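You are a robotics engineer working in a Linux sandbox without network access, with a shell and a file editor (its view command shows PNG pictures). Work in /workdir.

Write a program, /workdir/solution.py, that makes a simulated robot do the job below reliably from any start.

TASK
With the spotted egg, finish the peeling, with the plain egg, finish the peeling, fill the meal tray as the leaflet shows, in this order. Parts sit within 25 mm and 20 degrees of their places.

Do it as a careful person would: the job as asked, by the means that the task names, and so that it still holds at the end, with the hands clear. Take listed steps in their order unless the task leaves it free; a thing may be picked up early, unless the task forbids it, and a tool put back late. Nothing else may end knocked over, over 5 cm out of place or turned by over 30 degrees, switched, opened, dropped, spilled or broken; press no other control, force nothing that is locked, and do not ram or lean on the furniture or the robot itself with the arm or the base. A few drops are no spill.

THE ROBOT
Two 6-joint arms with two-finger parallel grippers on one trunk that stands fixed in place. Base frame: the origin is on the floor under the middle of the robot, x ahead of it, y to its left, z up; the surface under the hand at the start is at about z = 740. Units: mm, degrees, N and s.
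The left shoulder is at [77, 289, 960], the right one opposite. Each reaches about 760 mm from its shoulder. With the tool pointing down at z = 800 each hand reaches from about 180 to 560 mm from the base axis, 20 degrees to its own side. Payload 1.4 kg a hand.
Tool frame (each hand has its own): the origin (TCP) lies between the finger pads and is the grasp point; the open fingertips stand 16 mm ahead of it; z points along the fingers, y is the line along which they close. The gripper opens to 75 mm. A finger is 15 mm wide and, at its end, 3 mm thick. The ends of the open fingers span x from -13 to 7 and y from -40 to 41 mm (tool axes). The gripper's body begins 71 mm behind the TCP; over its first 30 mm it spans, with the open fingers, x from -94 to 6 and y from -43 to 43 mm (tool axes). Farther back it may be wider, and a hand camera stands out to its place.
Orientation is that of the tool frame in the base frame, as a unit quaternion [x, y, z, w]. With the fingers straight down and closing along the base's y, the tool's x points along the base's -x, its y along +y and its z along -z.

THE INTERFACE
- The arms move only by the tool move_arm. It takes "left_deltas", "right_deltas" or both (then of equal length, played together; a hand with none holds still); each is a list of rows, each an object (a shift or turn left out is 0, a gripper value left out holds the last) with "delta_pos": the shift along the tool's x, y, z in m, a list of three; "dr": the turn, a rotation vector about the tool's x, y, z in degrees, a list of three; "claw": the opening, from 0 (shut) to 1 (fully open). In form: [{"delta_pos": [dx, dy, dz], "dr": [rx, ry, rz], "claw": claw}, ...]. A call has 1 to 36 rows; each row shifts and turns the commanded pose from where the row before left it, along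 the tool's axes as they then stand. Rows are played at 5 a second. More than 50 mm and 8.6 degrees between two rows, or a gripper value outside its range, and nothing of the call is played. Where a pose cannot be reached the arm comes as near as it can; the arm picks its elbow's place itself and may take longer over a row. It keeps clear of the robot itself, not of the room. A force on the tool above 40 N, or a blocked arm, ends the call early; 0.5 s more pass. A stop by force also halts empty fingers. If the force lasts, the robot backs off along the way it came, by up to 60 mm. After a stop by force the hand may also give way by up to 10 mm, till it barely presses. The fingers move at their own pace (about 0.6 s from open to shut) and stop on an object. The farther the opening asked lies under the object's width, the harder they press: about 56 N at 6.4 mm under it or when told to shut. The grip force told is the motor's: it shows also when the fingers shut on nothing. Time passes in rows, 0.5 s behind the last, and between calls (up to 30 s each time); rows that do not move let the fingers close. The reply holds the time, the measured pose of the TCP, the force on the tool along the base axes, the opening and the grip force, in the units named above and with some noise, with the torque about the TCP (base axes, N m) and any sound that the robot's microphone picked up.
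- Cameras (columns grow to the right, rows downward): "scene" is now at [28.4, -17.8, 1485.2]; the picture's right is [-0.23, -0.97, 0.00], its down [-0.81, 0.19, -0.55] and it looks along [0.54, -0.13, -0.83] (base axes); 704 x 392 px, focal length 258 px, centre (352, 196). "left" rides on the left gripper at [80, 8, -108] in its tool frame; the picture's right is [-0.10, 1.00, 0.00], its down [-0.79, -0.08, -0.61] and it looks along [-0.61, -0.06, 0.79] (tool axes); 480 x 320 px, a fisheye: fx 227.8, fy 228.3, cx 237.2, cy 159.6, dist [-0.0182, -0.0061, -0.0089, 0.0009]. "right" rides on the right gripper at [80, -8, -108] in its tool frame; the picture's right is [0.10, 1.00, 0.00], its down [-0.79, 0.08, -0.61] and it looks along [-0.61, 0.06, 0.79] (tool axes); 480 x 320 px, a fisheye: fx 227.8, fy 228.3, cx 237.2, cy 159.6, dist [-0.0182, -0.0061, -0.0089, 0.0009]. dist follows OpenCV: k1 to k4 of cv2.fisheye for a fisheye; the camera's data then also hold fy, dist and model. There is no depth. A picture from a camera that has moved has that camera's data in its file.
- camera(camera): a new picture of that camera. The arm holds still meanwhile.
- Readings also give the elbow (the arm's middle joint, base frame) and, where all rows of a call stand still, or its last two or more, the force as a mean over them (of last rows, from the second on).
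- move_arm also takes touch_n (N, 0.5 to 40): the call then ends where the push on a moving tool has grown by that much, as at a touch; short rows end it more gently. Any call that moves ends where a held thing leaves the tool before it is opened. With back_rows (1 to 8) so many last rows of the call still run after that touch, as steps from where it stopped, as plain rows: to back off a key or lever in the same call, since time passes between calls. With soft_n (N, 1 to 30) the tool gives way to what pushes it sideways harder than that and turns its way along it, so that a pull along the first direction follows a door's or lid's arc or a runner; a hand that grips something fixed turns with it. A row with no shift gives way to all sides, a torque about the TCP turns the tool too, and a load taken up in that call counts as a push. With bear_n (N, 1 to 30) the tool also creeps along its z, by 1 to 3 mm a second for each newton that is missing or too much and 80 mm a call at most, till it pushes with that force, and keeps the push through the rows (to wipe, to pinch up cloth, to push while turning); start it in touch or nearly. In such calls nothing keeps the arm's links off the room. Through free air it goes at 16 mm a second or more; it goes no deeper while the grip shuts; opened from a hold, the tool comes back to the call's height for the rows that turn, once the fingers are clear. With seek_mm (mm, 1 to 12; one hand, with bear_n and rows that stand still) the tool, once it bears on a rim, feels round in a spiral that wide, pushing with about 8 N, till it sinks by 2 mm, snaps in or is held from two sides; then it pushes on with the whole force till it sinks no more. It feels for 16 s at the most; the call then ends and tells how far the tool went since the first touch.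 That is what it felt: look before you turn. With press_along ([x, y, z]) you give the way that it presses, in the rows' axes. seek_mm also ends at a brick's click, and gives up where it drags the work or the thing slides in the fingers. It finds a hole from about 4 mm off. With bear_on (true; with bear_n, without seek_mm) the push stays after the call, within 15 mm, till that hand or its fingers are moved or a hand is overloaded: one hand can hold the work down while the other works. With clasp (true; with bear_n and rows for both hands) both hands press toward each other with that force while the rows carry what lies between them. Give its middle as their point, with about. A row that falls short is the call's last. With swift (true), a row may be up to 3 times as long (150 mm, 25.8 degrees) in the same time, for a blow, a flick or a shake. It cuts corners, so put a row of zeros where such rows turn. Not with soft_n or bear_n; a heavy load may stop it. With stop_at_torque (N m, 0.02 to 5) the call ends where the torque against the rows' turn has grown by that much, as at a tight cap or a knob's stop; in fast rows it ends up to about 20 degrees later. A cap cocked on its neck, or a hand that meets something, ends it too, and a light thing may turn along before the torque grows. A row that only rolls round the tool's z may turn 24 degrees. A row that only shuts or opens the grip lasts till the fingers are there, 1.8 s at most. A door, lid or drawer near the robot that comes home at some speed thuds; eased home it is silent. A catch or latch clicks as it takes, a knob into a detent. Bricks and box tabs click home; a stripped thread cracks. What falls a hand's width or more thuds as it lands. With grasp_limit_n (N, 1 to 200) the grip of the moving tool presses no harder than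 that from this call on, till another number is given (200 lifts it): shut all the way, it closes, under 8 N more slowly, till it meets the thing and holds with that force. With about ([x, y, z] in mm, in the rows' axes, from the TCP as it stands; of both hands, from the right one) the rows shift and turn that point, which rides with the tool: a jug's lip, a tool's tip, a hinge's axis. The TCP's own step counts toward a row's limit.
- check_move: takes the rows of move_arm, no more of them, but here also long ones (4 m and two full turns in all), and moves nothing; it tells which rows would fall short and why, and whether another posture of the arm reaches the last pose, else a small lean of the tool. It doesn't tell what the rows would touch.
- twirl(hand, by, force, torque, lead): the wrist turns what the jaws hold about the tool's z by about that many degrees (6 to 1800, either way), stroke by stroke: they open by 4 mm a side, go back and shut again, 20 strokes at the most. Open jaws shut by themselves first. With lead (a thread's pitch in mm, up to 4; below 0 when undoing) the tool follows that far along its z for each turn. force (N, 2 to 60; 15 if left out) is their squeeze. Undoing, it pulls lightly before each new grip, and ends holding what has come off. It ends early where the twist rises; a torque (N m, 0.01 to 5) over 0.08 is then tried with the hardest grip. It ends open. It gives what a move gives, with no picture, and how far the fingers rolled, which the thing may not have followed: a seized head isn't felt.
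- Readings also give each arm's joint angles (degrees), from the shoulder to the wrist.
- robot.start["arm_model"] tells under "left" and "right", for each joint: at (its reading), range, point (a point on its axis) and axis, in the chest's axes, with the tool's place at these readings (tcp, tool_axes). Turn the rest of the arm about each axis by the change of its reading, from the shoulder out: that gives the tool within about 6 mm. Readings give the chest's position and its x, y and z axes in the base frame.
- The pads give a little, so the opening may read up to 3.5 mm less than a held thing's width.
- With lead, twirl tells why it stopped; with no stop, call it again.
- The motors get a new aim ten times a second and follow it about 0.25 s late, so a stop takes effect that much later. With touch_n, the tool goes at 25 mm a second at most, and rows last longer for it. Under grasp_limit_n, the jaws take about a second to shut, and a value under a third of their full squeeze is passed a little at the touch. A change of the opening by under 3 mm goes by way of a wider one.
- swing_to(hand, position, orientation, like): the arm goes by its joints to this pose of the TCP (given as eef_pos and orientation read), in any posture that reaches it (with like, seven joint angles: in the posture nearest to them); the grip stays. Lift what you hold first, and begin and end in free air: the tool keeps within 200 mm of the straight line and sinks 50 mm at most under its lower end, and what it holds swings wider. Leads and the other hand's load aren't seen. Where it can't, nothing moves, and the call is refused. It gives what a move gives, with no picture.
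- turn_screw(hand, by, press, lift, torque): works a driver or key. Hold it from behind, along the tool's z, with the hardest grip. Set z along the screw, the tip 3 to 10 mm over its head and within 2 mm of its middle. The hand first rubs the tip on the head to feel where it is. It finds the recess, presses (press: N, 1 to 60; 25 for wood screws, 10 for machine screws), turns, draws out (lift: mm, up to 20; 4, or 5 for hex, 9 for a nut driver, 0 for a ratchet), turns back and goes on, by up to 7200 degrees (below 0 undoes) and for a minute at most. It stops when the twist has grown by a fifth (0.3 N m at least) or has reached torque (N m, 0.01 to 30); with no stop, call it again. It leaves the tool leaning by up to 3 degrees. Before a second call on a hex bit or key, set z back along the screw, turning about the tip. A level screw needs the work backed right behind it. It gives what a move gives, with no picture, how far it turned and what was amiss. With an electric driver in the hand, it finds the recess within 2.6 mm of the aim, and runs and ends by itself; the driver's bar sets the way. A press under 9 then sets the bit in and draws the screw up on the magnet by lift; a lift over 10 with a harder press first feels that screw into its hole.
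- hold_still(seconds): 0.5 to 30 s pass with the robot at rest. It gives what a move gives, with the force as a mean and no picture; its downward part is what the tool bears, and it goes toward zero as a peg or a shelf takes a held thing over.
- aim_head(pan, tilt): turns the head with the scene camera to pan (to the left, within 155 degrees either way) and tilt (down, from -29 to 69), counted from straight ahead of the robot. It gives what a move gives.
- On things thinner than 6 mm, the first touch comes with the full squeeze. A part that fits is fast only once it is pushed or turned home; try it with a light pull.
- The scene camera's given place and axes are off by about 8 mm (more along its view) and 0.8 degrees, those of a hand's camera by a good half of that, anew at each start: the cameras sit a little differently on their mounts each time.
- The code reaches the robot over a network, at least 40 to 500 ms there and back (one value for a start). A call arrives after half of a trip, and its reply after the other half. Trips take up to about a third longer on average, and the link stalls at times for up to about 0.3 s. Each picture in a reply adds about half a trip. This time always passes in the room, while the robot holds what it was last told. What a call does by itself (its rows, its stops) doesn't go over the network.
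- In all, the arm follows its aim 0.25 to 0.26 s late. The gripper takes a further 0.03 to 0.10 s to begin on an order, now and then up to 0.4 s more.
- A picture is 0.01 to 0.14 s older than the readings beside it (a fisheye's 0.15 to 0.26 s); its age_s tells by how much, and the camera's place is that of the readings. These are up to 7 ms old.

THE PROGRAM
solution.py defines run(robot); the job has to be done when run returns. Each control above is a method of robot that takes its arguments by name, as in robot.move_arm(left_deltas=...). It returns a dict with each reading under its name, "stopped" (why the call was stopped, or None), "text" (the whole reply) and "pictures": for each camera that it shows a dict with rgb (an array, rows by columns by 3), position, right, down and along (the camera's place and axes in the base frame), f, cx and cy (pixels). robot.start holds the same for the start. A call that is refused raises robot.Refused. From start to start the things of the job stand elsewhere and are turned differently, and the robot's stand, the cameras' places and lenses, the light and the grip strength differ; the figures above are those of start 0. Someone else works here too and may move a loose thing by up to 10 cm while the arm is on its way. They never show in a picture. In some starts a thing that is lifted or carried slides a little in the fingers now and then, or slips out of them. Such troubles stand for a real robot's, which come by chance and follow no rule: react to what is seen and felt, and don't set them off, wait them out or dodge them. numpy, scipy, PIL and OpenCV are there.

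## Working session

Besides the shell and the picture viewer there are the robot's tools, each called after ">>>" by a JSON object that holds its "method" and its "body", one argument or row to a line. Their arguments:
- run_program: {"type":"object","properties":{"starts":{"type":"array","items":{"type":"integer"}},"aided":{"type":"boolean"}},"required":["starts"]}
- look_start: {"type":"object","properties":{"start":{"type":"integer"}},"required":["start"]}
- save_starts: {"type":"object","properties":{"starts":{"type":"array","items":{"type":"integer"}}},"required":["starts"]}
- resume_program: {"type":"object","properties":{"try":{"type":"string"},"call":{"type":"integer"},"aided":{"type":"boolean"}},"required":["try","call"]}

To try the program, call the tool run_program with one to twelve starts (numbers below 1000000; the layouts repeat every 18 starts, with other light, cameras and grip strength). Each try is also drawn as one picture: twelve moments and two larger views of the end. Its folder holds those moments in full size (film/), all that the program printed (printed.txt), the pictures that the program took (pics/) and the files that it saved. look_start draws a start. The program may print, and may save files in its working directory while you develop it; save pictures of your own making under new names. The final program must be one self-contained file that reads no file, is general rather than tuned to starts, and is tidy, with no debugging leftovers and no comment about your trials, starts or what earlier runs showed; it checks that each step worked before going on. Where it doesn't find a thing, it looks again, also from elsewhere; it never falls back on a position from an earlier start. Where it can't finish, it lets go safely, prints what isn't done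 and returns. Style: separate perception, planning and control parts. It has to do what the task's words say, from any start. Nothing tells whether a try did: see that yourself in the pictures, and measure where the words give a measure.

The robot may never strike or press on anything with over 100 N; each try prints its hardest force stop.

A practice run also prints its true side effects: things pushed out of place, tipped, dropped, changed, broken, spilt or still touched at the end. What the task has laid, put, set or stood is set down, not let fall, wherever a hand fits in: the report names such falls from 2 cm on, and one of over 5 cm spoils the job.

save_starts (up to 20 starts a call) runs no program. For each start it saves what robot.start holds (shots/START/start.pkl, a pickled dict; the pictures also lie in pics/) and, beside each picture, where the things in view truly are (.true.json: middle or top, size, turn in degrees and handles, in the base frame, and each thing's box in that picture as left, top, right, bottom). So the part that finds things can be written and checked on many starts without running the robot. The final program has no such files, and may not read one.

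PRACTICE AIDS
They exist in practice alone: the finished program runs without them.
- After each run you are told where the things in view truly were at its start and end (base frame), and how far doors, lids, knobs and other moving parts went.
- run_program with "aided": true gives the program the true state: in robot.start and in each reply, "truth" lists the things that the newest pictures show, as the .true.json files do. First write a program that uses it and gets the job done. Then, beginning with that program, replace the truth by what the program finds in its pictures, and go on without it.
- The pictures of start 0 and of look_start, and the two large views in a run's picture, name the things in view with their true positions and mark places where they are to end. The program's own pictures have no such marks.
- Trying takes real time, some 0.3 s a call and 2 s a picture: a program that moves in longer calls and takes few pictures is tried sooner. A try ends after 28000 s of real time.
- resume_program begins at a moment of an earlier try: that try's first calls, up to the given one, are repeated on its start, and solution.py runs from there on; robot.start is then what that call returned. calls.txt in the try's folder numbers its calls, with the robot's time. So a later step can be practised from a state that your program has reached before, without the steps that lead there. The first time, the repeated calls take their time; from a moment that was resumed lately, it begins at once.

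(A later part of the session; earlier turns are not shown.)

```bash
cd /workdir && sed -n 340,660p src/b_perception.py
```

```text
# ---------------------------------------------------------------- eggs and their shell

EGG_POINTS, EGG_NORMALS = on_egg(np.arange(240) * 137.508, np.degrees(np.arccos(np.linspace(-1, 1, 242)[1:-1])))
EGG_BARE = is_bare(EGG_POINTS)
EGG_AREAS = norm(EGG_POINTS / EGG.half ** 2) * EGG.half[1] * 4 / len(EGG_POINTS)


def egg_pixels(view, poses):
    """Pixels of an egg's surface points, and how squarely each faces the camera."""
    points = transform(poses, EGG_POINTS)
    return view.project(points), dot(transform(attitude(poses), EGG_NORMALS), unit(at(view.pose) - points)).clip(0)


def egg_matches(view, poses, offsets):
    """How well an egg's brown and white match the picture, for each pose and each offset in pixels.
    Brown counts most, since loose shell and steel look like the white."""
    evidence = np.stack([2 * view.orange - 1, 1.4 * view.pale - 1 + 0.3 * view.orange]) * view.seen
    margin = 1 + np.abs(offsets).max()
    evidence = np.pad(evidence, ((0, 0), (2 * margin,) * 2, (2 * margin,) * 2)).astype(np.float32)
    _, height, width = evidence.shape
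    pixels, facing = egg_pixels(view, poses)
    pixels = (np.round(pixels).astype(int) + 2 * margin).clip(margin, [width - margin, height - margin])
    cells = (EGG_BARE * height + pixels[..., 1]) * width + pixels[..., 0]
    weights = (facing * EGG_AREAS).astype(np.float32)
    return np.stack([dot(evidence.take(cells + down * width + right), weights) for right, down in offsets], -1)


def fit_egg(view, position, expected, spread):
    """Fit of an egg that lies near a position. The nearer that is to its expected pose,
    the more it is held to the expected attitude."""
    trust = ramp(norm(position - at(expected)), 45, 15)
    yaw, roll = combinations(yaw_of(expected) + np.arange(-180, 180, 15), np.arange(0, 360, 20))
    poses = shift(position) @ turn(Z, yaw) @ turn(X, roll)
    pixel_size = norm(position - at(view.pose)) / view.focal[0]
    offsets = np.round(np.stack(combinations(*[np.arange(-12, 12.1, 3)] * 2), -1) / pixel_size).astype(int)
    matches = egg_matches(view, poses, offsets)

    def likely(poses):
        alike = np.sum(poses[..., :3, :3] * expected[:3, :3], -2)
        return (0.01 + trust * 0.1) * alike[..., 0] + (0.01 + trust * 0.03) * alike[..., 2]

    scores, fits = matches.max(1) + likely(poses), []
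    for _ in range(2):
        best = scores.argmax()
        middle = view.on_plane(view.project(position) + offsets[matches[best].argmax()], position[2])
        fits.append(fit_outline(view, EGG, shift(middle) @ attitude(poses[best]), spread, (5, 3, 2)))
        scores[(abs(wrap(yaw - yaw[best])) < 25) & (abs(wrap(roll - roll[best])) < 45)] = -9
    return max(fits, key=lambda fit: egg_match(view, fit.pose) + 0.2 * fit.agreeing + likely(fit.pose))


def egg_match(view, pose):
    return egg_matches(view, pose, [(0, 0)])[0]


def spottiness(view, pose):
    """Share of an egg's brown that is dark spots; NaN if too little of it shows."""
    size = int(4.5 * view.focal[0] / norm(at(pose) - at(view.pose))) * 2 + 1
    red = np.log(cv2.GaussianBlur(view.rgb[..., 0].astype(np.float32), (0, 0), 0.6) + 6)
    dips = np.minimum(np.log(cv2.medianBlur(view.rgb[..., 0].copy(), size + 4) + 6.0) - red,
                      cv2.morphologyEx(red, cv2.MORPH_BLACKHAT, cv2.getStructuringElement(cv2.MORPH_ELLIPSE, (size, size))))
    pixels, facing = egg_pixels(view, pose @ turn(X, np.arange(-6, 7, 3)))
    brown = (facing * sample(view.seen, pixels) > 0.6) & ~EGG_BARE & (sample(view.orange, pixels) > 0.5)
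    return np.mean(sample(dips, pixels)[brown] > 0.2) if brown.sum() > 60 else np.nan


def note_litter(view, table):
    """Update the map of loose shell wherever the picture shows the dish's floor."""
    view = copy(view)
    for egg in table.eggs:
        view.hide(transform(egg.pose, 1.12 * EGG.outline))
    points = transform(table.dish.pose, DISH_FLOOR)
    pixels = view.project(points)
    at_rim = view.along_to_plane(unit(points - at(view.pose)), TABLE_Z + DISH.size[2])
    visible = (sample(view.seen, pixels) > 0.99) & (hollow_distance(DISH, transform(inverse(table.dish.pose), at_rim)) < -5)
    shell = (visible * (sample(view.red > -0.25, pixels) > 0.9)).astype(np.uint8)
    table.litter = np.where(visible, cv2.morphologyEx(shell, cv2.MORPH_OPEN, np.ones((3, 3))), table.litter)


def litter_at(table, points, radius):
    """Area (mm²) of the loose shell within a radius of each point, seen from above."""
    disc = norm(ground_grid(np.zeros(3), radius, FLOOR_CELL)) <= radius
    cells = (transform(inverse(table.dish.pose), points) - DISH_FLOOR[0, 0]) / FLOOR_CELL
    return sample(correlate(table.litter, disc), cells[..., 1::-1]) * FLOOR_CELL ** 2


# ---------------------------------------------------------------- the hand in its own camera

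# Corners of an open finger's silhouette near its tip (tool frame): apex, inner edge, outer edge.
FINGER_EDGES = np.array([[10.7, 36.25, 20.0], [-11.0, 37.0, 4.0], [5.0, 46.9, -11.1]])


def mount_error(view, tool):
    """The step (base axes) from the camera's given pose to its true one, judged by where the
    open fingers appear; None if they can't be made out."""
    share = np.linspace(0.33, 1, 12)[:, None]
    lines = [(apex + share * (end - apex), np.tile(unit(end - apex), (12, 1)), apex + share * (other - apex))
             for apex, inner, outer in (transform(tool, FINGER_EDGES * [1, side, 1]) for side in (1, -1))
             for end, other in ((inner, outer), (outer, inner))]
    points, directions, inside = (np.vstack(column) for column in zip(*lines))
    normals = image_normals(view, points, directions, inside)[1]
    darkness = -np.log(view.brightness + 10)
    shifts = np.stack(combinations(*[np.arange(-15, 15.1, 1.5)] * 2, np.arange(-24, 24.1, 4)), -1)
    shifts = shifts @ view.pose[:3, :3].T
    pixels = view.project(points - shifts[:, None])
    contrast = sample(darkness, pixels - 1.5 * normals) - sample(darkness, pixels + 2 * normals)
    step = np.r_[shifts[contrast.clip(-0.3, 0.3).sum(1).argmax()], 0, 0, 0]

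    def finger_pixels(trial):
        return view.project(transform(view.pose @ inverse(nudged(view.pose, trial)), points))

    for reach in (2.5, 1.5):
        edges, found = find_steps(-view.brightness, np.ones_like(darkness), finger_pixels(step), normals, reach, 4)
        fit = least_squares(lambda trial: np.r_[dot(finger_pixels(trial) - edges, normals)[found], trial[3:] / 0.4],
                            step, loss='cauchy', f_scale=0.5)
        step = fit.x
    return step if np.sum(abs(fit.fun[:-3]) < 0.6) > 0.7 * len(points) else None


def hide_hand(view, tool, opening):
    """Mark what the hand's own fingers and body cover."""
    finger = np.array([[8, -0.8, 17], [8, 3, 17], [-8, -0.5, 12], [-70, 0, -36], [8, 0, -60], [8, 30, -52],
                       [8, 33, -62]]) + opening / 2 * Y
    for side in (1, -1):
        view.hide(transform(tool, finger * [1, side, 1]))
    view.hide(transform(tool, np.stack(combinations([-94, 9], [-46, 46], [-110, -57]), -1)))


# ---------------------------------------------------------------- keeping track of the table

def share_in_view(view, thing):
    return sample(view.seen, view.project(silhouette(view, transform(thing.pose, thing.kind.outline))[0])).mean()


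def is_plausible(view, kind, fit, trust=0.0):
    """Whether a fit has the kind's outline and colour. With `trust`, from 0 to 1, less of the outline will do."""
    middle = kind.outline.mean(0)
    shrunk = transform(fit.pose, middle + (kind.outline - middle) * (0.93 if kind in HOLLOWS else 0.6))
    pixels = view.project(silhouette(view, shrunk)[0])
    seen = sample(view.seen, pixels)
    coloured = dot(sample(view.colour_of(kind), pixels), seen) > 0.5 * seen.sum()
    return (coloured and fit.visible > 0.3 and fit.agreeing > (0.5 if kind is EGG else 0.62) - 0.19 * trust
            and (kind is not EGG or egg_match(view, fit.pose) > 0.08))


def turned_like(pose, kind, earlier):
    """Of a level pose and the same turned half round, the one nearer to an earlier pose."""
    flip = earlier is not None and kind.period > 0 and dot(pose[:3, 0], earlier[:3, 0]) < 0
    return pose @ turn(Z, 180) if flip else pose


def fit_close_up(view, table, thing, guess, doubt):
    """Fit of a thing in a hand's picture, from a guess; `doubt` is that of the view's height and tilt."""
    kind = thing.kind
    if kind is EGG:
        return fit_egg(view, table.at_rest(kind, at(guess)), thing.pose, (5, 5, doubt[0], 4, 4, 10))
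    guess = level(table.at_rest(kind, at(guess)), yaw_of(turned_like(guess, kind, thing.pose)))
    tilt = doubt[1] if kind in HOLLOWS else 0.1
    return fit_outline(view, kind, guess, (15, 15, doubt[0], tilt, tilt, 8 if kind.period else 0.1),
                       (20, 12, 7, 4, 2.5, 2) if kind in HOLLOWS else (12, 7, 4, 2.5, 2))


def find_close_up(view, table, thing, doubt, reach):
    """Fit of a thing where it last was or, failing that, within reach of there; None if there is none."""
    def acceptable(fit):
        taken = any(other is not thing and other.pose is not None and thing.kind not in HOLLOWS
                    and other.distance(at(fit.pose)[None])[0] < 0 for other in table.foods)
        trust = ramp(norm(at(fit.pose) - at(thing.pose)), 25, 12) * (thing.kind not in HOLLOWS)
        return is_plausible(view, thing.kind, fit, trust) and not taken

    def quality(fit):
        turned = abs(wrap(yaw_of(fit.pose) - yaw_of(thing.pose), thing.kind.period or 1))
        strayed = norm(at(fit.pose) - at(thing.pose))
        return fit.agreeing + 0.5 * fit.visible - 0.15 * ramp(turned, 15, 80) - 0.15 * ramp(strayed, 15, 100)

    fits = list(filter(acceptable, [fit_close_up(view, table, thing, thing.pose, doubt)]))
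    if reach and not (fits and fits[0].agreeing > (0.7 if thing.kind is EGG else 0.8)):
        hits = search(view, thing.kind, at(thing.pose), reach, table.leaflet, 1 if thing.kind in HOLLOWS else 3)
        guesses = [pose for _, pose in hits]
        if thing.kind in HOLLOWS:
            guesses += [shift(at(pose)) @ attitude(thing.pose) for pose in guesses]
        fits += filter(acceptable, (fit_close_up(view, table, thing, pose, doubt) for pose in guesses))
    return max(fits, key=quality, default=None)


def levelling_step(table, thing, pose, tool):
    """The rise and the tilt of the tool that would show a thing, seen at `pose`, level and at rest."""
    position = table.at_rest(thing.kind, at(pose))
    level_pose = level(position, yaw_of(pose)) if thing.kind in HOLLOWS else shift(position) @ attitude(pose)
    return step_between(tool, level_pose @ inverse(pose) @ tool) * [0, 0, 1, 1, 1, 0]


def note_pose(table, thing, pose):
    """Note where a thing has been seen to rest; what lies in a vessel goes along with it."""
    before, position = thing.pose, table.at_rest(thing.kind, at(pose))
    inside = [food for food in table.foods if thing in table.vessels and food.pose is not None and thing.covers(at(food.pose))]
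    thing.pose = shift(position) @ attitude(pose) if thing.kind is EGG else level(position, yaw_of(pose))
    for food in inside:
        food.pose = thing.pose @ inverse(before) @ food.pose


def push_back_leaflet(table, food):
    """Correct the leaflet's rough pose where a food, seen from close up, would lie under its edge."""
    if table.leaflet is not None:
        local = transform(inverse(table.leaflet) @ food.pose, food.kind.outline)
        table.leaflet = table.leaflet @ shift(np.max(local[abs(local[:, 1]) < LEAFLET_WIDTH / 2 - 30, 0] + 8, initial=0).clip(max=25) * X)


def fit_held(view, thing, tool):
    """Pose of a thing between the fingers, where it may have slid or swung; None if it can't be made out."""
    view = view.moved(inverse(tool))
    swing = 12 if thing.kind.period else 3
    fit = fit_outline(view, thing.kind, inverse(tool) @ thing.pose, (1.0, 0.7, 4, 3, swing, 4), (12, 7, 4, 2.5, 2))
    return tool @ fit.pose if is_plausible(view, thing.kind, fit) else None


def hide_food(view, food):
    size = 2 * food.kind.half
    body = food.kind.outline if food.kind is not TUB else np.vstack(
        [rounded_rectangle(*size[:2], food.kind.corner, z) for z in (-size[2] / 2, size[2] / 2)])
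    view.hide(transform(food.pose, body))


def gap_to(thing, position):
    """How far a position lies beside a thing, seen from above."""
    local = transform(inverse(levelled(thing.pose)), position[None])[0] * [1, 1, 0]
    return prism_distance(local, (*thing.kind.half[:2], 500), thing.kind.corner)


def without_neighbours(view, table, thing):
    """The view with the other foods near a food marked as hidden."""
    view = copy(view)
    for other in table.foods if thing.kind not in HOLLOWS else []:
        if other is not thing and other.pose is not None and norm(at(other.pose) - at(thing.pose)) < 2 * SEARCH_REACH:
            hide_food(view, other)
    return view


def inspect(view, table, tool, doubt, wanted=(), held=None):
    """Update the things near the hand from a picture of its camera, searching widely for the wanted ones.
    Returns the things shown and the error found in the tool's height and tilt."""
    def near(things, limit, share):
        close = [thing for thing in things if thing.pose is not None and thing is not held and
                 (thing in wanted or gap_to(thing, at(tool)) < limit and share_in_view(view, thing) > share)]
        return sorted(close, key=lambda thing: (thing not in wanted, gap_to(thing, at(tool))))

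    shown, corrected, gauge = [], tool, None
    for thing in near(table.vessels, 110, 0.35) + near(table.foods, 140, 0.65):
        gauged = gauge is not None and gap_to(gauge, at(thing.pose)) < 45
        fit = find_close_up(without_neighbours(view, table, thing), table, thing, (0.3, 0.3) if gauged else doubt,
                            SEARCH_REACH if thing in wanted else 40)
        distant = thing not in wanted and thing.kind not in HOLLOWS and gap_to(thing, at(tool)) > 80
        if fit is None or distant and norm(at(fit.pose) - at(thing.pose)) < 18:
            continue
        if gauge is None or thing in wanted[:1] and not gauged:
            change = nudged(corrected, levelling_step(table, thing, fit.pose, corrected)) @ inverse(corrected)
            view, fit.pose, corrected, gauge = view.moved(change), change @ fit.pose, change @ corrected, thing
        note_pose(table, thing, fit.pose)
        if thing.kind not in HOLLOWS:
            push_back_leaflet(table, thing)
        shown.append(thing)
    if all(egg in shown for egg in table.eggs):
        tell_eggs_apart(view, table)
    if table.dish in shown:
        note_litter(view, table)
    return shown, step_between(tool, corrected)


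def tell_eggs_apart(view, table):
    """Give the eggs, both in view, each other's pose if the plain one has the more spots."""
    spotted, plain = table.eggs
    if spottiness(view, plain.pose) > spottiness(view, spotted.pose) + 0.025:
        spotted.pose, plain.pose = plain.pose, spotted.pose


def colour_misfit(view, kind, pose):
    """How far the colour at a pose lies from that of the kind, for the kinds that are all orange."""
    typical = {EGG: -0.48, TEMPEH: -0.63, TANGERINE: -0.9}
    pixels = view.project(transform(pose, 0.5 * kind.outline))
    return abs(np.median(sample(view.blue, pixels)) - typical[kind]) if kind in typical else 0.0


def find_alike(view, table, things, ruled_out):
    """Rough poses for things of one colour anywhere on the table, as far as they can be seen."""
    middle, reach = WORK_AREA.mean(0), np.ptp(WORK_AREA, axis=0) / 2
    places, costs = [], {}
    for kind in dict.fromkeys(thing.kind for thing in things):
        for score, pose in search(view, kind, np.r_[middle, TABLE_Z + kind.half[2]], reach, table.leaflet, len(things) + 2):
            position = view.on_plane(view.project(at(pose)), table.at_rest(kind, at(pose))[2])
            fit = fit_outline(view, kind, shift(position) @ attitude(pose), (8, 8, 0.1, 0.1, 0.1, 8), (4, 2.5, 2))
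            if score + fit.agreeing < 0.9 or any(norm(position - other) < 36 for other in ruled_out):
                continue
            place = next((k for k, other in enumerate(places) if norm(other - position) < 36), len(places))
            if place == len(places):
                places.append(position)
            costs[kind, place] = (colour_misfit(view, kind, fit.pose) - score - 0.5 * fit.agreeing, fit.pose)
    matrix = np.full((len(things), len(places) + len(things)), 0.5)
    for row, thing in enumerate(things):
        expected = table.dish.pose if thing.pose is None and thing.kind is EGG else thing.pose
        for place, position in enumerate(places):
            strayed = 0.5 if expected is None else ramp(norm((position - at(expected))[:2]), 0, 200)
            matrix[row, place] = costs.get((thing.kind, place), [9])[0] + 0.8 * strayed
    return {things[row]: costs[things[row].kind, place][1]
            for row, place in zip(*linear_sum_assignment(matrix)) if place < len(places)}


def survey(view, table, wanted, ruled_out=()):
    """Find the wanted things in a wide view of the table, though not at the positions ruled out,
    and return those that it shows. A pose known from close up is kept unless the thing has clearly moved."""
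    if table.leaflet is None:
        table.leaflet = find_leaflet(view)
    shown = []
    for group in ([table.dish], [table.tray], [table.platter], *([food for food in table.foods if food.kind in kinds]
                  for kinds in ((ROLL,), (TUB,), (EGG, TEMPEH, TANGERINE)))):
        poses = find_alike(view, table, group, ruled_out) if set(group) & set(wanted) else {}
        for thing in (thing for thing in poses if thing in wanted):
            shown.append(thing)
            pose = tray_direction(view, poses[thing]) if thing.pose is None and thing.kind is TRAY else poses[thing]
            if thing.pose is None or norm((at(pose) - at(thing.pose))[:2]) > 35:
                note_pose(table, thing, turned_like(pose, thing.kind, thing.pose))
    return shown
```

```bash
cd /workdir && cat dev/trace.py dev/rollonly.py dev/serveonly.py dev/brief.sh dev/ed.py dev/plan.py dev/serveplan.py; cat tmp/bias.py tmp/bias2.py
```

```text
# ---- development trace
import time as _time, pickle as _pickle, traceback as _tb
np.set_printoptions(precision=1, suppress=True, linewidth=200)
_LOG = open('trace.txt', 'w', buffering=1); _LOOKS = []; _S = {'t': 0, 'truth': None, 'pics': 0, 'calls': 0}
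_KIND = {'spotted egg':EGG,'plain egg':EGG,'steel meal tray':TRAY,'rice cake roll':ROLL,'fried tempeh':TEMPEH,'chilli sauce tub':TUB,'tangerine':TANGERINE,'green peeling dish':DISH,'serving platter':PLATTER}
def _log(*a): print('%3d t%.0f' % (_S['calls'], _S['t']), *a, file=_LOG)
def _ang(h, T):
    z, x, y = Rotation.from_matrix((T @ turn(Y, 180))[:3, :3]).as_euler('ZXY', degrees=True)
    return '%s%s(r%d c%d l%d t%d)' % (h[0], np.round(at(T)).astype(int).tolist(), norm((at(T) - arm_base(h))[:2]), wrap(z - azimuth(h, at(T))), -y, x)
class _Robot:
    def __init__(s, r): s.r = r; s.start = r.start; s.Refused = r.Refused
    def __getattr__(s, n):
        def call(**k):
            _S['calls'] += 1
            r = getattr(s.r, n)(**k); _S['t'] = r.get('t', _S['t'])
            if n == 'camera': _S['truth'] = r.get('truth'); _S['pics'] += 1; _S['picture'] = r['pictures'][k['camera']]
            x = [l for l in r['text'].split('\n') if not l.startswith(('t:', 'left_', 'right_', 'chest', 'head pan', 'left joints', 'right joints', 'stops so far'))]
            if x and n == 'move_arm': _log('   >>', x)
            return r
        return call
def _wrap(cls, name, after):
    f = getattr(cls, name) if cls else globals()[name]
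    def g(*a, **k):
        t = _time.process_time(); r = f(*a, **k); after(r, _time.process_time() - t, *a, **k); return r
    setattr(cls, name, g) if cls else globals().__setitem__(name, g)
def _err(th):
    c = [t for t in _S['truth'] or [] if _KIND.get(t['name']) is th.kind and (th.kind is not EGG or t['name'] == th.name)]
    if not c: return '%s%s' % (th.name[:4], np.round(at(th.pose)[:2]).astype(int).tolist())
    t = min(c, key=lambda t: norm(np.subtract(t['centre'], at(th.pose))))
    return '%s(%.0f,%.0f,%.0f;%.0f)' % (th.name[:4], *(at(th.pose) - t['centre']), wrap(yaw_of(th.pose) - t['yaw'], th.kind.period) if th.kind.period else 0) + ('~%.0f' % (np.degrees(np.arccos(np.clip(th.pose[2, :3] @ [0, -.375, .927], -1, 1))) - t['tilt']) if th.kind is EGG else '')
_look0 = Job.look; _insp0 = inspect; _alook0 = Arm.look; _take0 = Arm._take
def _take(s, r): s.reply = r; _take0(s, r)
Arm._take = _take
def inspect(view, *a):
    r = _insp0(view, *a); _S['seen'] = (view, r[0]); return r
def _look(s, arm, *wanted):
    before = {t.name: t.pose for t in s.table.things}; bias = arm.bias; hold = s.hold; t = _time.process_time(); cal = arm.calibrated; _S['seen'] = None
    try: return _look0(s, arm, *wanted)
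    finally:
      if _S['seen']:
        view, shown = _S['seen']; view = view.moved(arm.pose @ inverse(nudged(arm.reading, bias)))
        _LOOKS.append(dict(picture={k: v for k, v in _S['picture'].items() if k != 'rgb'}, jpg=cv2.imencode('.png', view.rgb[..., ::-1])[1], hand=arm.hand, reading=arm.reading, opening=arm.opening, bias0=bias, bias=arm.bias, cam=view.pose,
            before=before, after={t.name: t.pose for t in s.table.things}, shown=[t.name for t in shown], wanted=[t.name for t in wanted], held=s.held and s.held.name, hold0=hold, hold=s.hold, truth=_S['truth'], leaflet=s.table.leaflet, calibrated=cal, tint=view.tint, litter=s.table.litter.astype(np.uint8)))
        _log('look#%d' % (len(_LOOKS) - 1), _ang(arm.hand, arm.pose), 'bias', arm.bias[2:5], *map(_err, shown), *['MISSING ' + w.name for w in wanted if w not in shown],
             *(['held', _err(s.held), 'same' if s.hold is hold else step_between(hold, s.hold)] if s.held else []), 'cpu%.1f' % (_time.process_time() - t))
Job.look = _look
_wrap(None, 'cheapest', lambda r, t, *a: _log('plan cpu%.1f' % t, r and r.grasp and '%.1f %s -> %s gap%.0f' % (r.cost, _ang(r.arm.hand, r.grasp.tool), _ang(r.arm.hand, r.place), r.grasp.gap)))
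_wrap(None, 'survey', lambda r, t, v, tb, *w: _log('survey cpu%.1f' % t, *map(_err, r), 'leaflet', tb.leaflet is not None and np.r_[at(tb.leaflet)[:2], yaw_of(tb.leaflet)]))
_wrap(None, 'litter_at', lambda r, t, tb, p, rad: rad == 36 and _log('area', r))
_wrap(Arm, 'grip', lambda r, t, s, f: _log('grip', f, _ang(s.hand, s.pose), 'opening', s.opening, 'force', s.reply[s.hand + '_grasp_force']))
_wrap(Arm, 'stroke_down', lambda r, t, s, *a: _log('pressed %.1f' % r, _ang(s.hand, s.pose), 'opening', s.opening))
_sc0 = Arm.scour
def _sc(s, p, *a):
    go = s.go; got = []
    def g(*a): go(*a); d = at(s.pose) - at(p); y = unit(p[:3, 1] * [1, 1, 0]); got.append('%.0f/%.0f/%.0f(%.1f)' % (dot(d, y), dot(d, np.cross(Z, y)), d[2], s.opening))
    s.go = g
    try: _sc0(s, p, *a)
    finally: del s.go; _log('scoured', _ang(s.hand, s.pose), *got)
Arm.scour = _sc
_dr0 = Arm.draw
def _dr(s, p, *a):
    go = s.go; got = []
    def g(*a): go(*a); got.append(str(at(s.pose) - at(p)))
    s.go = g
    try: _dr0(s, p, *a)
    finally: del s.go; _log('drew', at(a[0]) - at(p), *got[-3:-1])
Arm.draw = _dr
_wrap(Arm, 'come_down', lambda r, t, s, g: _log('down', _ang(s.hand, s.pose), 'miss', step_between(g, s.pose)))
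for _n in ('rub_flanks', 'scour_egg'): _wrap(Job, _n, lambda r, t, s, e, *w: _log('RUB', e.name, np.array(list(w[-1].values())), 'up', e.pose[2, :3] * 10))
_wrap(Job, 'let_go', lambda r, t, s, a, o: _log('let go %.1f' % o))
_wrap(Job, 'serve', lambda r, t, s, f, *a: _log('SERVED', f.name, f.pose is not None and step_between(meal_place(s.table, f), levelled(f.pose))[[0, 1, 5]]))
_wrap(Job, 'peel', lambda r, t, s, e: _log('PEELED', e.name, r))
_wrap(Job, 'draw_nearer', lambda r, t, s, e: _log('DRAWN', e.name, r, at(e.pose), yaw_of(e.pose)))
_wrap(None, 'relay_places', lambda r, t, *a: _log('relay cpu%.1f' % t, r and len(r.cost)))
_rec0 = Job.recover
def _rec(s):
    _log('SETBACK', s.setback); _S['n'] = _S.get('n', 0) + 1
    if _S['n'] > 14: raise RuntimeError('too many setbacks')
    return _rec0(s)
Job.recover = _rec
_run0 = run
def run(robot):
    try: _run0(_Robot(robot))
    except Exception: _log(_tb.format_exc()); print(_tb.format_exc()[-500:])
    finally: _log('end pics', _S['pics'], 'cpu %.0f' % _time.process_time()); _pickle.dump(_LOOKS, open('looks.pkl', 'wb'))
def _work(self):
    table = self.table
    self.find_all()
    view = self.examine(table.tray)
    table.tray.pose = tray_direction(view, table.tray.pose)
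    nearer_roll_first(table)
    for food in table.foods[2:6]:
        if food.kind is ROLL or strain(food.kind, food.pose) > 620: self.serve(food)
Job.work = _work
def _work(self):
    table = self.table
    self.find_all()
    self.examine(table.dish, *table.eggs)
    self.fill_tray()
Job.work = _work
#!/bin/sh
# brief.sh RUN : the outline of a trace
grep -E "SETBACK|SERVED|PEELED|DRAWN|end pics|Traceback|Error|>>" runs/$1/trace.txt | sed 's/is not where it was expected/lost/; s/the commanded pose.*//' | cut -c1-130 | awk '{k=$3$4$5$6$7; if(k==p){n++} else {if(n)print "   (+" n " more)"; n=0; print}; p=k} END{if(n)print "   (+" n " more)"}'
A,B,C,D,E=['/workdir/src/'+n for n in ('a_geometry.py','b_perception.py','c_planning.py','d_control.py','e_job.py')]
def sub(f,a,b,n=1):
    s=open(f).read(); assert s.count(a)>=1,(f,a); open(f,'w').write(s.replace(a,b,n))
def between(f,a,b,new):
    s=open(f).read(); i=s.index(a); j=s.index(b,i+1) if b else len(s); open(f,'w').write(s[:i]+new+s[j:])
exec(open('/workdir/dev/off.py').read()); exec(open('/workdir/dev/layouts.py').read())
class FakeArm:
    def __init__(s,h): s.hand=h; s.shunned=[]; s.pose=level([260,470*SIDE[h],980],0)@tool_attitude(90+35*SIDE[h])
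    def reach_margin(s,T): return reach_margin(s.hand,T)
ARMS=[FakeArm('left'),FakeArm('right')]
def table_of(s):
    tb=Table(); L=layout(s); used=[]
    for th in [tb.dish,tb.tray,tb.platter]+tb.foods:
        if th.kind is EGG:
            th.pose=level(at(tb.dish.pose)+([0,40,10] if 'spot' in th.name else [-5,-42,10]),-16 if 'spot' in th.name else 9)@turn(X,-22); continue
        t=next(t for t in L if KIND.get(t['name']) is th.kind and all(norm(np.subtract(t['centre'],u))>10 for u in used)); used.append(t['centre'])
        th.pose=truepose(t)
    tb.leaflet=find_leaflet(View(*(lambda p:(p,camera_pose(p)))(pickle.load(open(f'/workdir/shots/{s}/start.pkl','rb'))['pictures']['scene'])))
    if s in(4,14): tb.leaflet=level([780,50,740.],0)
    for f in tb.foods*2: push_back_leaflet(tb,f)
    return tb
def ang(h,T):
    z,x,y=Rotation.from_matrix((T@turn(Y,180))[:3,:3]).as_euler('ZXY',degrees=True)
    return '(r%d c%d l%d t%d)'%(norm((at(T)-arm_base(h))[:2]),wrap(z-azimuth(h,at(T))),-y,x)
# serveplan.py starts... : the filling of the tray, planned only
exec(open('/workdir/dev/plan.py').read())
def simulate(tb,foods,out):
    def transfer(f,places_for,tag,end=False):
        m=cheapest(ARMS,lambda a,b:plan_move(tb,a,f,(far_grasps_for if end else grasps_for)(f),places_for(a),b))
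        if m:
            off=(inverse(f.pose)@m.grasp.tool)[0,3]; note_pose(tb,f,m.place@inverse(m.grasp.tool)@f.pose); out.append('%s%s%.0f%s'%(tag,m.arm.hand[0],m.cost,'@%d%s'%(off,'S'*int(is_scoop(m.grasp.tool))) if end else ''))
        if m and tag: out[-1]+=str(np.r_[at(f.pose)[:2],yaw_of(f.pose)].round().astype(int).tolist())
        return m
    nearer_roll_first(tb)
    for f in foods:
        out.append('|'+f.name[:4])
        for _ in range(12):
            if transfer(f,lambda a:places_near(tb,f,meal_place(tb,f),a.hand),''): break
            relay=relay_places(tb,ARMS,f,meal_place(tb,f))
            if relay is None: out.append('NORELAY'); break
            if transfer(f,lambda a:relay,'R') or transfer(f,lambda a:nearer_places(tb,f),'N',f.kind.period==180): continue
            m=cheapest(ARMS,lambda a,b:plan_draw(tb,a,f,b))
            if m is None: out.append('STUCK'); break
            st=at(m.place)-at(m.grasp.tool); c=hand_points(HAND[HAND[:,2]>-20],m.grasp.tool,0.); c=c[f.distance(c).argmin()]; off=transform(inverse(f.pose),c[None])[0,0]*(f.kind.period==180)
            f.pose=shift(st*.5)@f.pose; out.append('D%s%.0f(%d@%d)'%(m.arm.hand[0],m.cost,norm(st),off))
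        else: out.append('ENDLESS')
if sys.argv[0].endswith('serveplan.py'):
  for s in map(int,sys.argv[1:]):
    tb=table_of(s); out=[]; t=time.process_time(); simulate(tb,tb.foods,out); print(s,*out,'cpu%.0f'%(time.process_time()-t),flush=True)
exec(open('/workdir/dev/off.py').read())
D=pickle.load(open('/workdir/tmp/bias.pkl','rb'))
def jac(hand,T):
    q,_=joints(hand,T); sw=np.radians(q[0]); out=np.array([np.cos(sw),np.sin(sw),0]); n=np.cross(Z,out)
    sh=arm_base(hand)+SHOULDER_OFFSET*out; s=np.radians(q[1]); el=sh+UPPER_ARM*(np.sin(s)*out+np.cos(s)*Z)
    w=transform(T,WRIST_IN_TOOL[None])[0]; pitch=np.radians(180-q[1]-q[2]-q[3]); d=np.sin(pitch)*out-np.cos(pitch)*Z; w1=w-WRIST_LINK*d
    axes=np.array([Z,n,n,n,np.cross(n,d),T[:3,2]]); pts=np.array([arm_base(hand),sh,el,w1,w,w])
    return np.c_[np.radians(np.cross(axes,at(T)-pts)),axes].T
if __name__=='__main__':
  for run,rows in D.items():
    for h in SIDE:
        R=[r for r in rows if r['hand']==h and r['vessel']]
        if len(R)<14: continue
        J=np.array([jac(h,r['reading']) for r in R]); Y_=np.array([r['step'] for r in R]); w=np.array([1,1,1,4,4,4])/2
        A=np.concatenate([J,np.tile(np.eye(6)[:,:3],(len(R),1,1))],2)
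        x=np.linalg.lstsq(np.vstack([(A*w[:,None]).reshape(-1,9),np.diag([.3]*6+[.2]*3)]),np.r_[(Y_*w).ravel(),np.zeros(9)],rcond=None)[0]
        print(run,h[0],len(R),'const',Y_.std(0),'joint',(Y_-A@x).std(0),x)
exec(open('/workdir/tmp/bias.py').read().split("if __name__")[0])
def run_model(sq,sc,sr,drift,verbose=False):
    E0=[];E1=[]
    for run,rows in D.items():
        for h in SIDE:
            R=[r for r in rows if r['hand']==h]
            x=np.zeros(15); P=np.diag(np.r_[sq,sc,sr]**2); last=None; lastT=None
            for r in R:
                H=np.c_[jac(h,r['reading']),np.eye(6)[:,:3],np.eye(6)][2:5]; y=r['step'][2:5]
                if lastT is not None:
                    mv=norm(at(lastT)-at(r['reading']))/300+angle_between(lastT,r['reading'])/60
                    k=np.exp(-drift*(mv+.05)); F=np.diag(np.r_[np.ones(9),np.full(6,k)]); x=F@x; P=F@P@F+np.diag(np.r_[np.zeros(9),(1-k*k)*sr**2])
                    if r['vessel'] and mv>.5:
                        E0.append(y-last); E1.append(y-H@x)
                        if verbose and (abs(E0[-1][0])>6 or abs(E1[-1][0])>6): print(run,h[0],r['i'],E0[-1],E1[-1],r['held'])
                if not r['vessel']: H,y2=H[:1],y[:1]; N=np.eye(1)*9
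                else: y2=y; N=np.diag([1.,.3,.3])**2
                K=P@H.T@np.linalg.inv(H@P@H.T+N); x=x+K@(y2-H@x); P=P-K@H@P; last=y; lastT=r['reading']
    return np.sqrt(np.mean(np.square(E0),0)),np.sqrt(np.mean(np.square(E1),0)),len(E0)
np.set_printoptions(precision=2)
for sq in ([.4,.5,1,1.5,.7,2],[.4,1,1,1,1,2],[.4,.3,.5,2,1,2]):
  for sr in ([1,1,1,.3,.3,.3],[2,2,2,.6,.6,.6]):
    for d in (.3,1): print(sq,sr,d,*run_model(np.array(sq),np.full(3,4.),np.array(sr),d))
run_model(np.array([.4,.5,1,1.5,.7,2]),np.full(3,4.),np.array([2,2,2,.6,.6,.6]),.3,True)
for r in D['025_start17']: print(r['i'],r['hand'][0],r['vessel'],r['step'],joints(r['hand'],r['reading'])[0])
```

```bash
cd /workdir && cut -c1-210 runs/025_start17/trace.txt | head -90; cat dev/far.py; cat dev/biasdata.py; cat dev/off.py
```

```text
  4 t7 survey cpu4.3 dish(-7,-10,0;0) tray(-9,-8,0;-0) plat(-10,-6,0;-0) firs(-7,-6,-0;-2) seco(-7,-10,-0;-0) tub(-6,-5,0;0) spot(-10,-91,0;44)~-4 plai(1,73,0;20)~-4 temp(-8,-7,0;-0) tang(-8,-6,0;0) leaflet [74
  4 t7 plan cpu0.0 None
  7 t17 look#0 r[492, -78, 877](r485 c0 l18 t0) bias [ 2.4  2.1 -3.4] tray(-1,-3,0;3) cpu0.6
  7 t17 plan cpu0.8 5.9 r[505, -484, 767](r481 c23 l5 t-9) -> r[513, -1, 770](r542 c55 l5 t-18) gap9
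 10 t23 look#1 r[506, -472, 824](r477 c21 l6 t-13) bias [ 4.2 -1.6 -5. ] plat(-6,3,0;3) firs(3,1,-0;3) cpu0.5
 15 t28 look#2 r[513, -474, 796](r485 c26 l4 t-10) bias [ 3.7 -2.1 -4.9] plat(-5,4,0;3) firs(4,2,-0;3) cpu0.3
 17 t31 down r[516, -474, 769](r488 c26 l4 t-9) miss [ 0.2  2.3  2.   0.1  0.2 -0.3]
 21 t36 grip 15 r[515, -478, 766](r488 c26 l4 t-9) opening 36.6 force 12.4
 25 t44 look#3 r[495, -4, 805](r526 c54 l5 t-15) bias [ 1.3 -1.  -4.2] tray(8,-8,0;2) held firs(6,-5,-2;1) [ 1.9  0.  -0.7  0.  -1.4  3.1] cpu0.7
 31 t51 down r[519, -7, 768](r544 c58 l1 t-17) miss [-1.4 -2.8  0.9 -0.8  0.2 -0.1]
 34 t56 let go 41.5
 36 t57 look#4 r[503, -9, 830](r529 c57 l5 t-16) bias [ 0.7  2.7 -2.9] tray(8,-4,0;3) firs(6,-5,-1;2) cpu0.5
 36 t57 SERVED first roll [  -4.9   -5.9 -179.4]
 36 t57 plan cpu0.2 None
 36 t57 plan cpu3.9 4.5 r[699, -53, 767](r684 c60 l5 t-10) -> r[476, 0, 771](r513 c52 l5 t-10) gap9
 36 t57 relay cpu4.6 600
 36 t57 plan cpu0.1 None
 36 t57 plan cpu0.8 None
 36 t57 plan cpu0.5 7.3 r[706, -49, 784](r692 c-90 l0 t52) -> r[698, -98, 784](r669 c-86 l0 t52) gap0
 39 t72 look#5 r[705, -49, 843](r692 c-89 l0 t51) bias [ 2.5  2.7 -2.9] seco(0,1,-0;2) cpu0.4
 43 t82 drew [-23.6 -44.1   0. ] [-1.  -0.2 -9.8] [-22.1 -39.8 -10. ]
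 45 t82 look#6 r[690, -76, 832](r668 c-88 l0 t54) bias [14.6  2.7 -2.9] seco(7,4,-0;2) cpu0.1
 45 t82 DRAWN second roll True [713.  -40.3 757.5] 82.75687047280763
 45 t82 plan cpu0.2 None
 45 t82 plan cpu5.5 5.4 l[713, -37, 763](r735 c-69 l11 t0) -> l[478, 5, 767](r511 c-56 l11 t0) gap9
 45 t82 relay cpu6.5 600
 45 t82 plan cpu0.1 None
 45 t82 plan cpu0.7 15.8 r[704, -48, 772](r691 c61 l33 t-42) -> r[599, -350, 777](r541 c28 l33 t-34) gap5
 49 t101 look#7 r[666, -42, 814](r658 c59 l32 t-41) bias [15.   2.7 -2.2] tray(10,-7,0;2) seco(13,3,-0;3) cpu0.6
 54 t108 look#8 r[691, -56, 793](r676 c52 l37 t-36) bias [18.4  2.7 -2.2] seco(20,9,-0;1) cpu0.1
 57 t112 down r[708, -54, 764](r692 c53 l36 t-35) miss [-7.2  0.3 -6.7 -0.7  1.7 -0.4]
 58 t113    >> ['stopped in row 2 (right hand): the arm was blocked; the commanded pose is now the measured one']
 58 t113 SETBACK the right arm stopped: stopped in row 2 (right hand): the arm was blocked; the commanded pose is now the measured one
 62 t119 let go 59.2
 62 t119 plan cpu0.2 None
 62 t119 plan cpu5.5 5.4 r[724, -37, 767](r713 c60 l5 t-10) -> r[479, -2, 771](r514 c52 l5 t-9) gap9
 62 t119 relay cpu6.4 600
 62 t119 plan cpu0.1 None
 62 t119 plan cpu0.7 21.5 r[711, -74, 772](r689 c62 l23 t-41) -> r[556, -356, 777](r498 c28 l23 t-33) gap5
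 65 t129 look#9 r[673, -73, 807](r653 c61 l22 t-40) bias [19.2  2.7 -2.2] seco(17,10,-0;3) firs(-13,16,-1;2) cpu1.6
 68 t133 look#10 r[689, -53, 799](r676 c59 l41 t-45) bias [18.9  2.7 -2.2] seco(22,10,-0;1) cpu0.1
 73 t139 look#11 r[715, -64, 785](r696 c58 l43 t-47) bias [15.4  2.7 -2.2] seco(15,7,-0;3) cpu0.6
 75 t142 down r[728, -71, 774](r705 c58 l43 t-47) miss [-0.  -0.   2.3  0.3 -0.4 -0.2]
 81 t147 grip 30 r[731, -69, 771](r709 c59 l43 t-48) opening 35.8 force 25.5
 85 t155 look#12 r[541, -331, 794](r481 c28 l39 t-39) bias [11.5  2.1 -4.1] plat(-4,-1,0;2) tang(5,-5,0;0) held seco(16,-0,-4;4) [ 1.5  0.9  5.3 -1.4 -7.5 -2.8] cpu0.5
 88 t157 look#13 r[542, -322, 803](r482 c23 l35 t-38) bias [10.5  2.3 -4.8] plat(3,-0,0;2) temp(34,2,0;5) tang(5,-4,0;0) held seco(15,0,-3;4) [ 0.5  0.  -0.1 -0.2  0.7 -0.5] cpu0.5
 93 t163 down r[562, -348, 778](r504 c23 l39 t-32) miss [-0.1 -0.1 -0.5  0.1 -0.2  0.3]
 96 t168 let go 48.8
 98 t169 look#14 r[561, -316, 835](r501 c19 l40 t-32) bias [11.7  2.3 -4.8] plat(6,-1,0;2) seco(7,-1,-0;1) temp(6,-1,0;2) cpu0.5
 98 t169 plan cpu0.3 None
 98 t169 plan cpu0.1 None
 98 t169 relay cpu0.2 None
 98 t169 SETBACK the tray leaves no way to go on
101 t173 let go 84.9
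101 t173 plan cpu0.0 None
105 t184 look#15 l[503, -20, 872](r546 c0 l29 t0) bias [ 9.2 -3.8 -3.1] tray(6,7,0;0) cpu1.2
105 t184 plan cpu0.3 None
105 t184 plan cpu0.1 None
105 t184 relay cpu0.1 None
105 t184 SETBACK the tray leaves no way to go on
108 t188 let go 84.8
108 t188 plan cpu0.0 None
112 t200 look#16 r[468, -66, 857](r470 c0 l11 t0) bias [ 0.3  1.6 -3.8] tray(1,-5,0;3) cpu0.4
112 t200 plan cpu0.3 None
112 t200 plan cpu0.1 None
112 t200 relay cpu0.2 None
112 t200 SERVED second roll [ 152.5 -349.8  116.1]
112 t200 SETBACK the tray leaves no way to go on
115 t204 let go 84.9
115 t204 plan cpu0.0 None
119 t215 look#17 l[455, -14, 859](r505 c0 l25 t0) bias [ 7.6 -4.6 -3.4] tray(4,10,0;0) cpu0.5
120 t221 end pics 19 cpu 45
exec(open('/workdir/dev/plan.py').read())
for s in range(18):
    tb=table_of(s); o=[]
    for f in tb.foods[2:]:
        h=min(SIDE,key=lambda h:norm((at(f.pose)-arm_base(h))[:2])); r=norm((at(f.pose)-arm_base(h))[:2])
        off=wrap(yaw_of(f.pose)-azimuth(h,at(f.pose)),180)
        if r>600 or (f.kind is TEMPEH and r>500): o.append('%s %s %s r%d off%d'%(f.name[:6],np.round(at(f.pose)[:2]),h[0],r,off))
    print(s,'tray',np.round(at(tb.tray.pose)[:2]),int(yaw_of(tb.tray.pose)),'plat',np.round(at(tb.platter.pose)[:2]),int(yaw_of(tb.platter.pose)),'|',' | '.join(o))
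exec(open('/workdir/dev/looks.py').read())
import os
out={}
for p in sorted(glob.glob('/workdir/runs/02[0-9]_*/looks.pkl')):
    run=p.split('/')[-2]
    try: Ls=load_looks(run)
    except Exception as e: continue
    rows=[]
    for i,L in enumerate(Ls):
        ves=[n for n in L['shown'] if n in('dish','tray','platter')]
        if not L['truth'] or not L['shown']: continue
        n=(ves or L['shown'])[0]; est=L['after'][n]
        kind=named(Table(),n).kind
        c=[t for t in L['truth'] if KIND.get(t['name']) is kind]
        if not c: continue
        t=min(c,key=lambda t:norm(np.subtract(t['centre'],at(est))))
        tool=nudged(L['reading'],L['bias'])
        dyaw=wrap(t['yaw']-yaw_of(est),180) if ves else 0
        true=level(np.r_[t['centre'][:2],at(est)[2]],yaw_of(est)+dyaw)@inverse(levelled(est))@tool
        if abs(dyaw)>12 or norm(at(true)-at(tool))>35: continue
        rows.append(dict(i=i,hand=L['hand'],reading=L['reading'],step=step_between(L['reading'],true),vessel=bool(ves),held=L['held']))
    out[run]=rows
pickle.dump(out,open('/workdir/tmp/bias.pkl','wb')); print({k:len(v) for k,v in out.items()})
# offline helpers
import pickle,json,glob,sys,time
for _f in sorted(glob.glob('/workdir/src/[a-e]_*.py')): exec(compile(open(_f).read(),_f,'exec'))
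np.set_printoptions(precision=1,suppress=True,linewidth=170)
KIND={'spotted egg':EGG,'plain egg':EGG,'steel meal tray':TRAY,'rice cake roll':ROLL,'fried tempeh':TEMPEH,'chilli sauce tub':TUB,'tangerine':TANGERINE,'green peeling dish':DISH,'serving platter':PLATTER}
def readpose(r,h):
    T=shift(r[h+'_eef_pos']); T[:3,:3]=Rotation.from_quat(r[h+'_orientation']).as_matrix(); return T
def truepose(t): return level(np.array(t['centre'],float),t['yaw'])
def draw(im,view,kind,pose,col=(0,255,255),k=1):
    for q in view.project(silhouette(view,transform(pose,kind.outline),3 if kind.size[0]<150 else 8)[0]):
        cv2.circle(im,tuple(np.round((q+.5)*k-.5).astype(int)),0 if k<2 else 1,col,-1)
def sheet(ims,cols,out='/workdir/tmp/a.png'):
    H=max(i.shape[0] for i in ims);W=max(i.shape[1] for i in ims)
    ims=[cv2.copyMakeBorder(np.ascontiguousarray(i),0,H-i.shape[0],0,W-i.shape[1],0) for i in ims]
    while len(ims)%cols: ims.append(ims[0]*0)
    cv2.imwrite(out,np.vstack([np.hstack(ims[i:i+cols]) for i in range(0,len(ims),cols)]))
```

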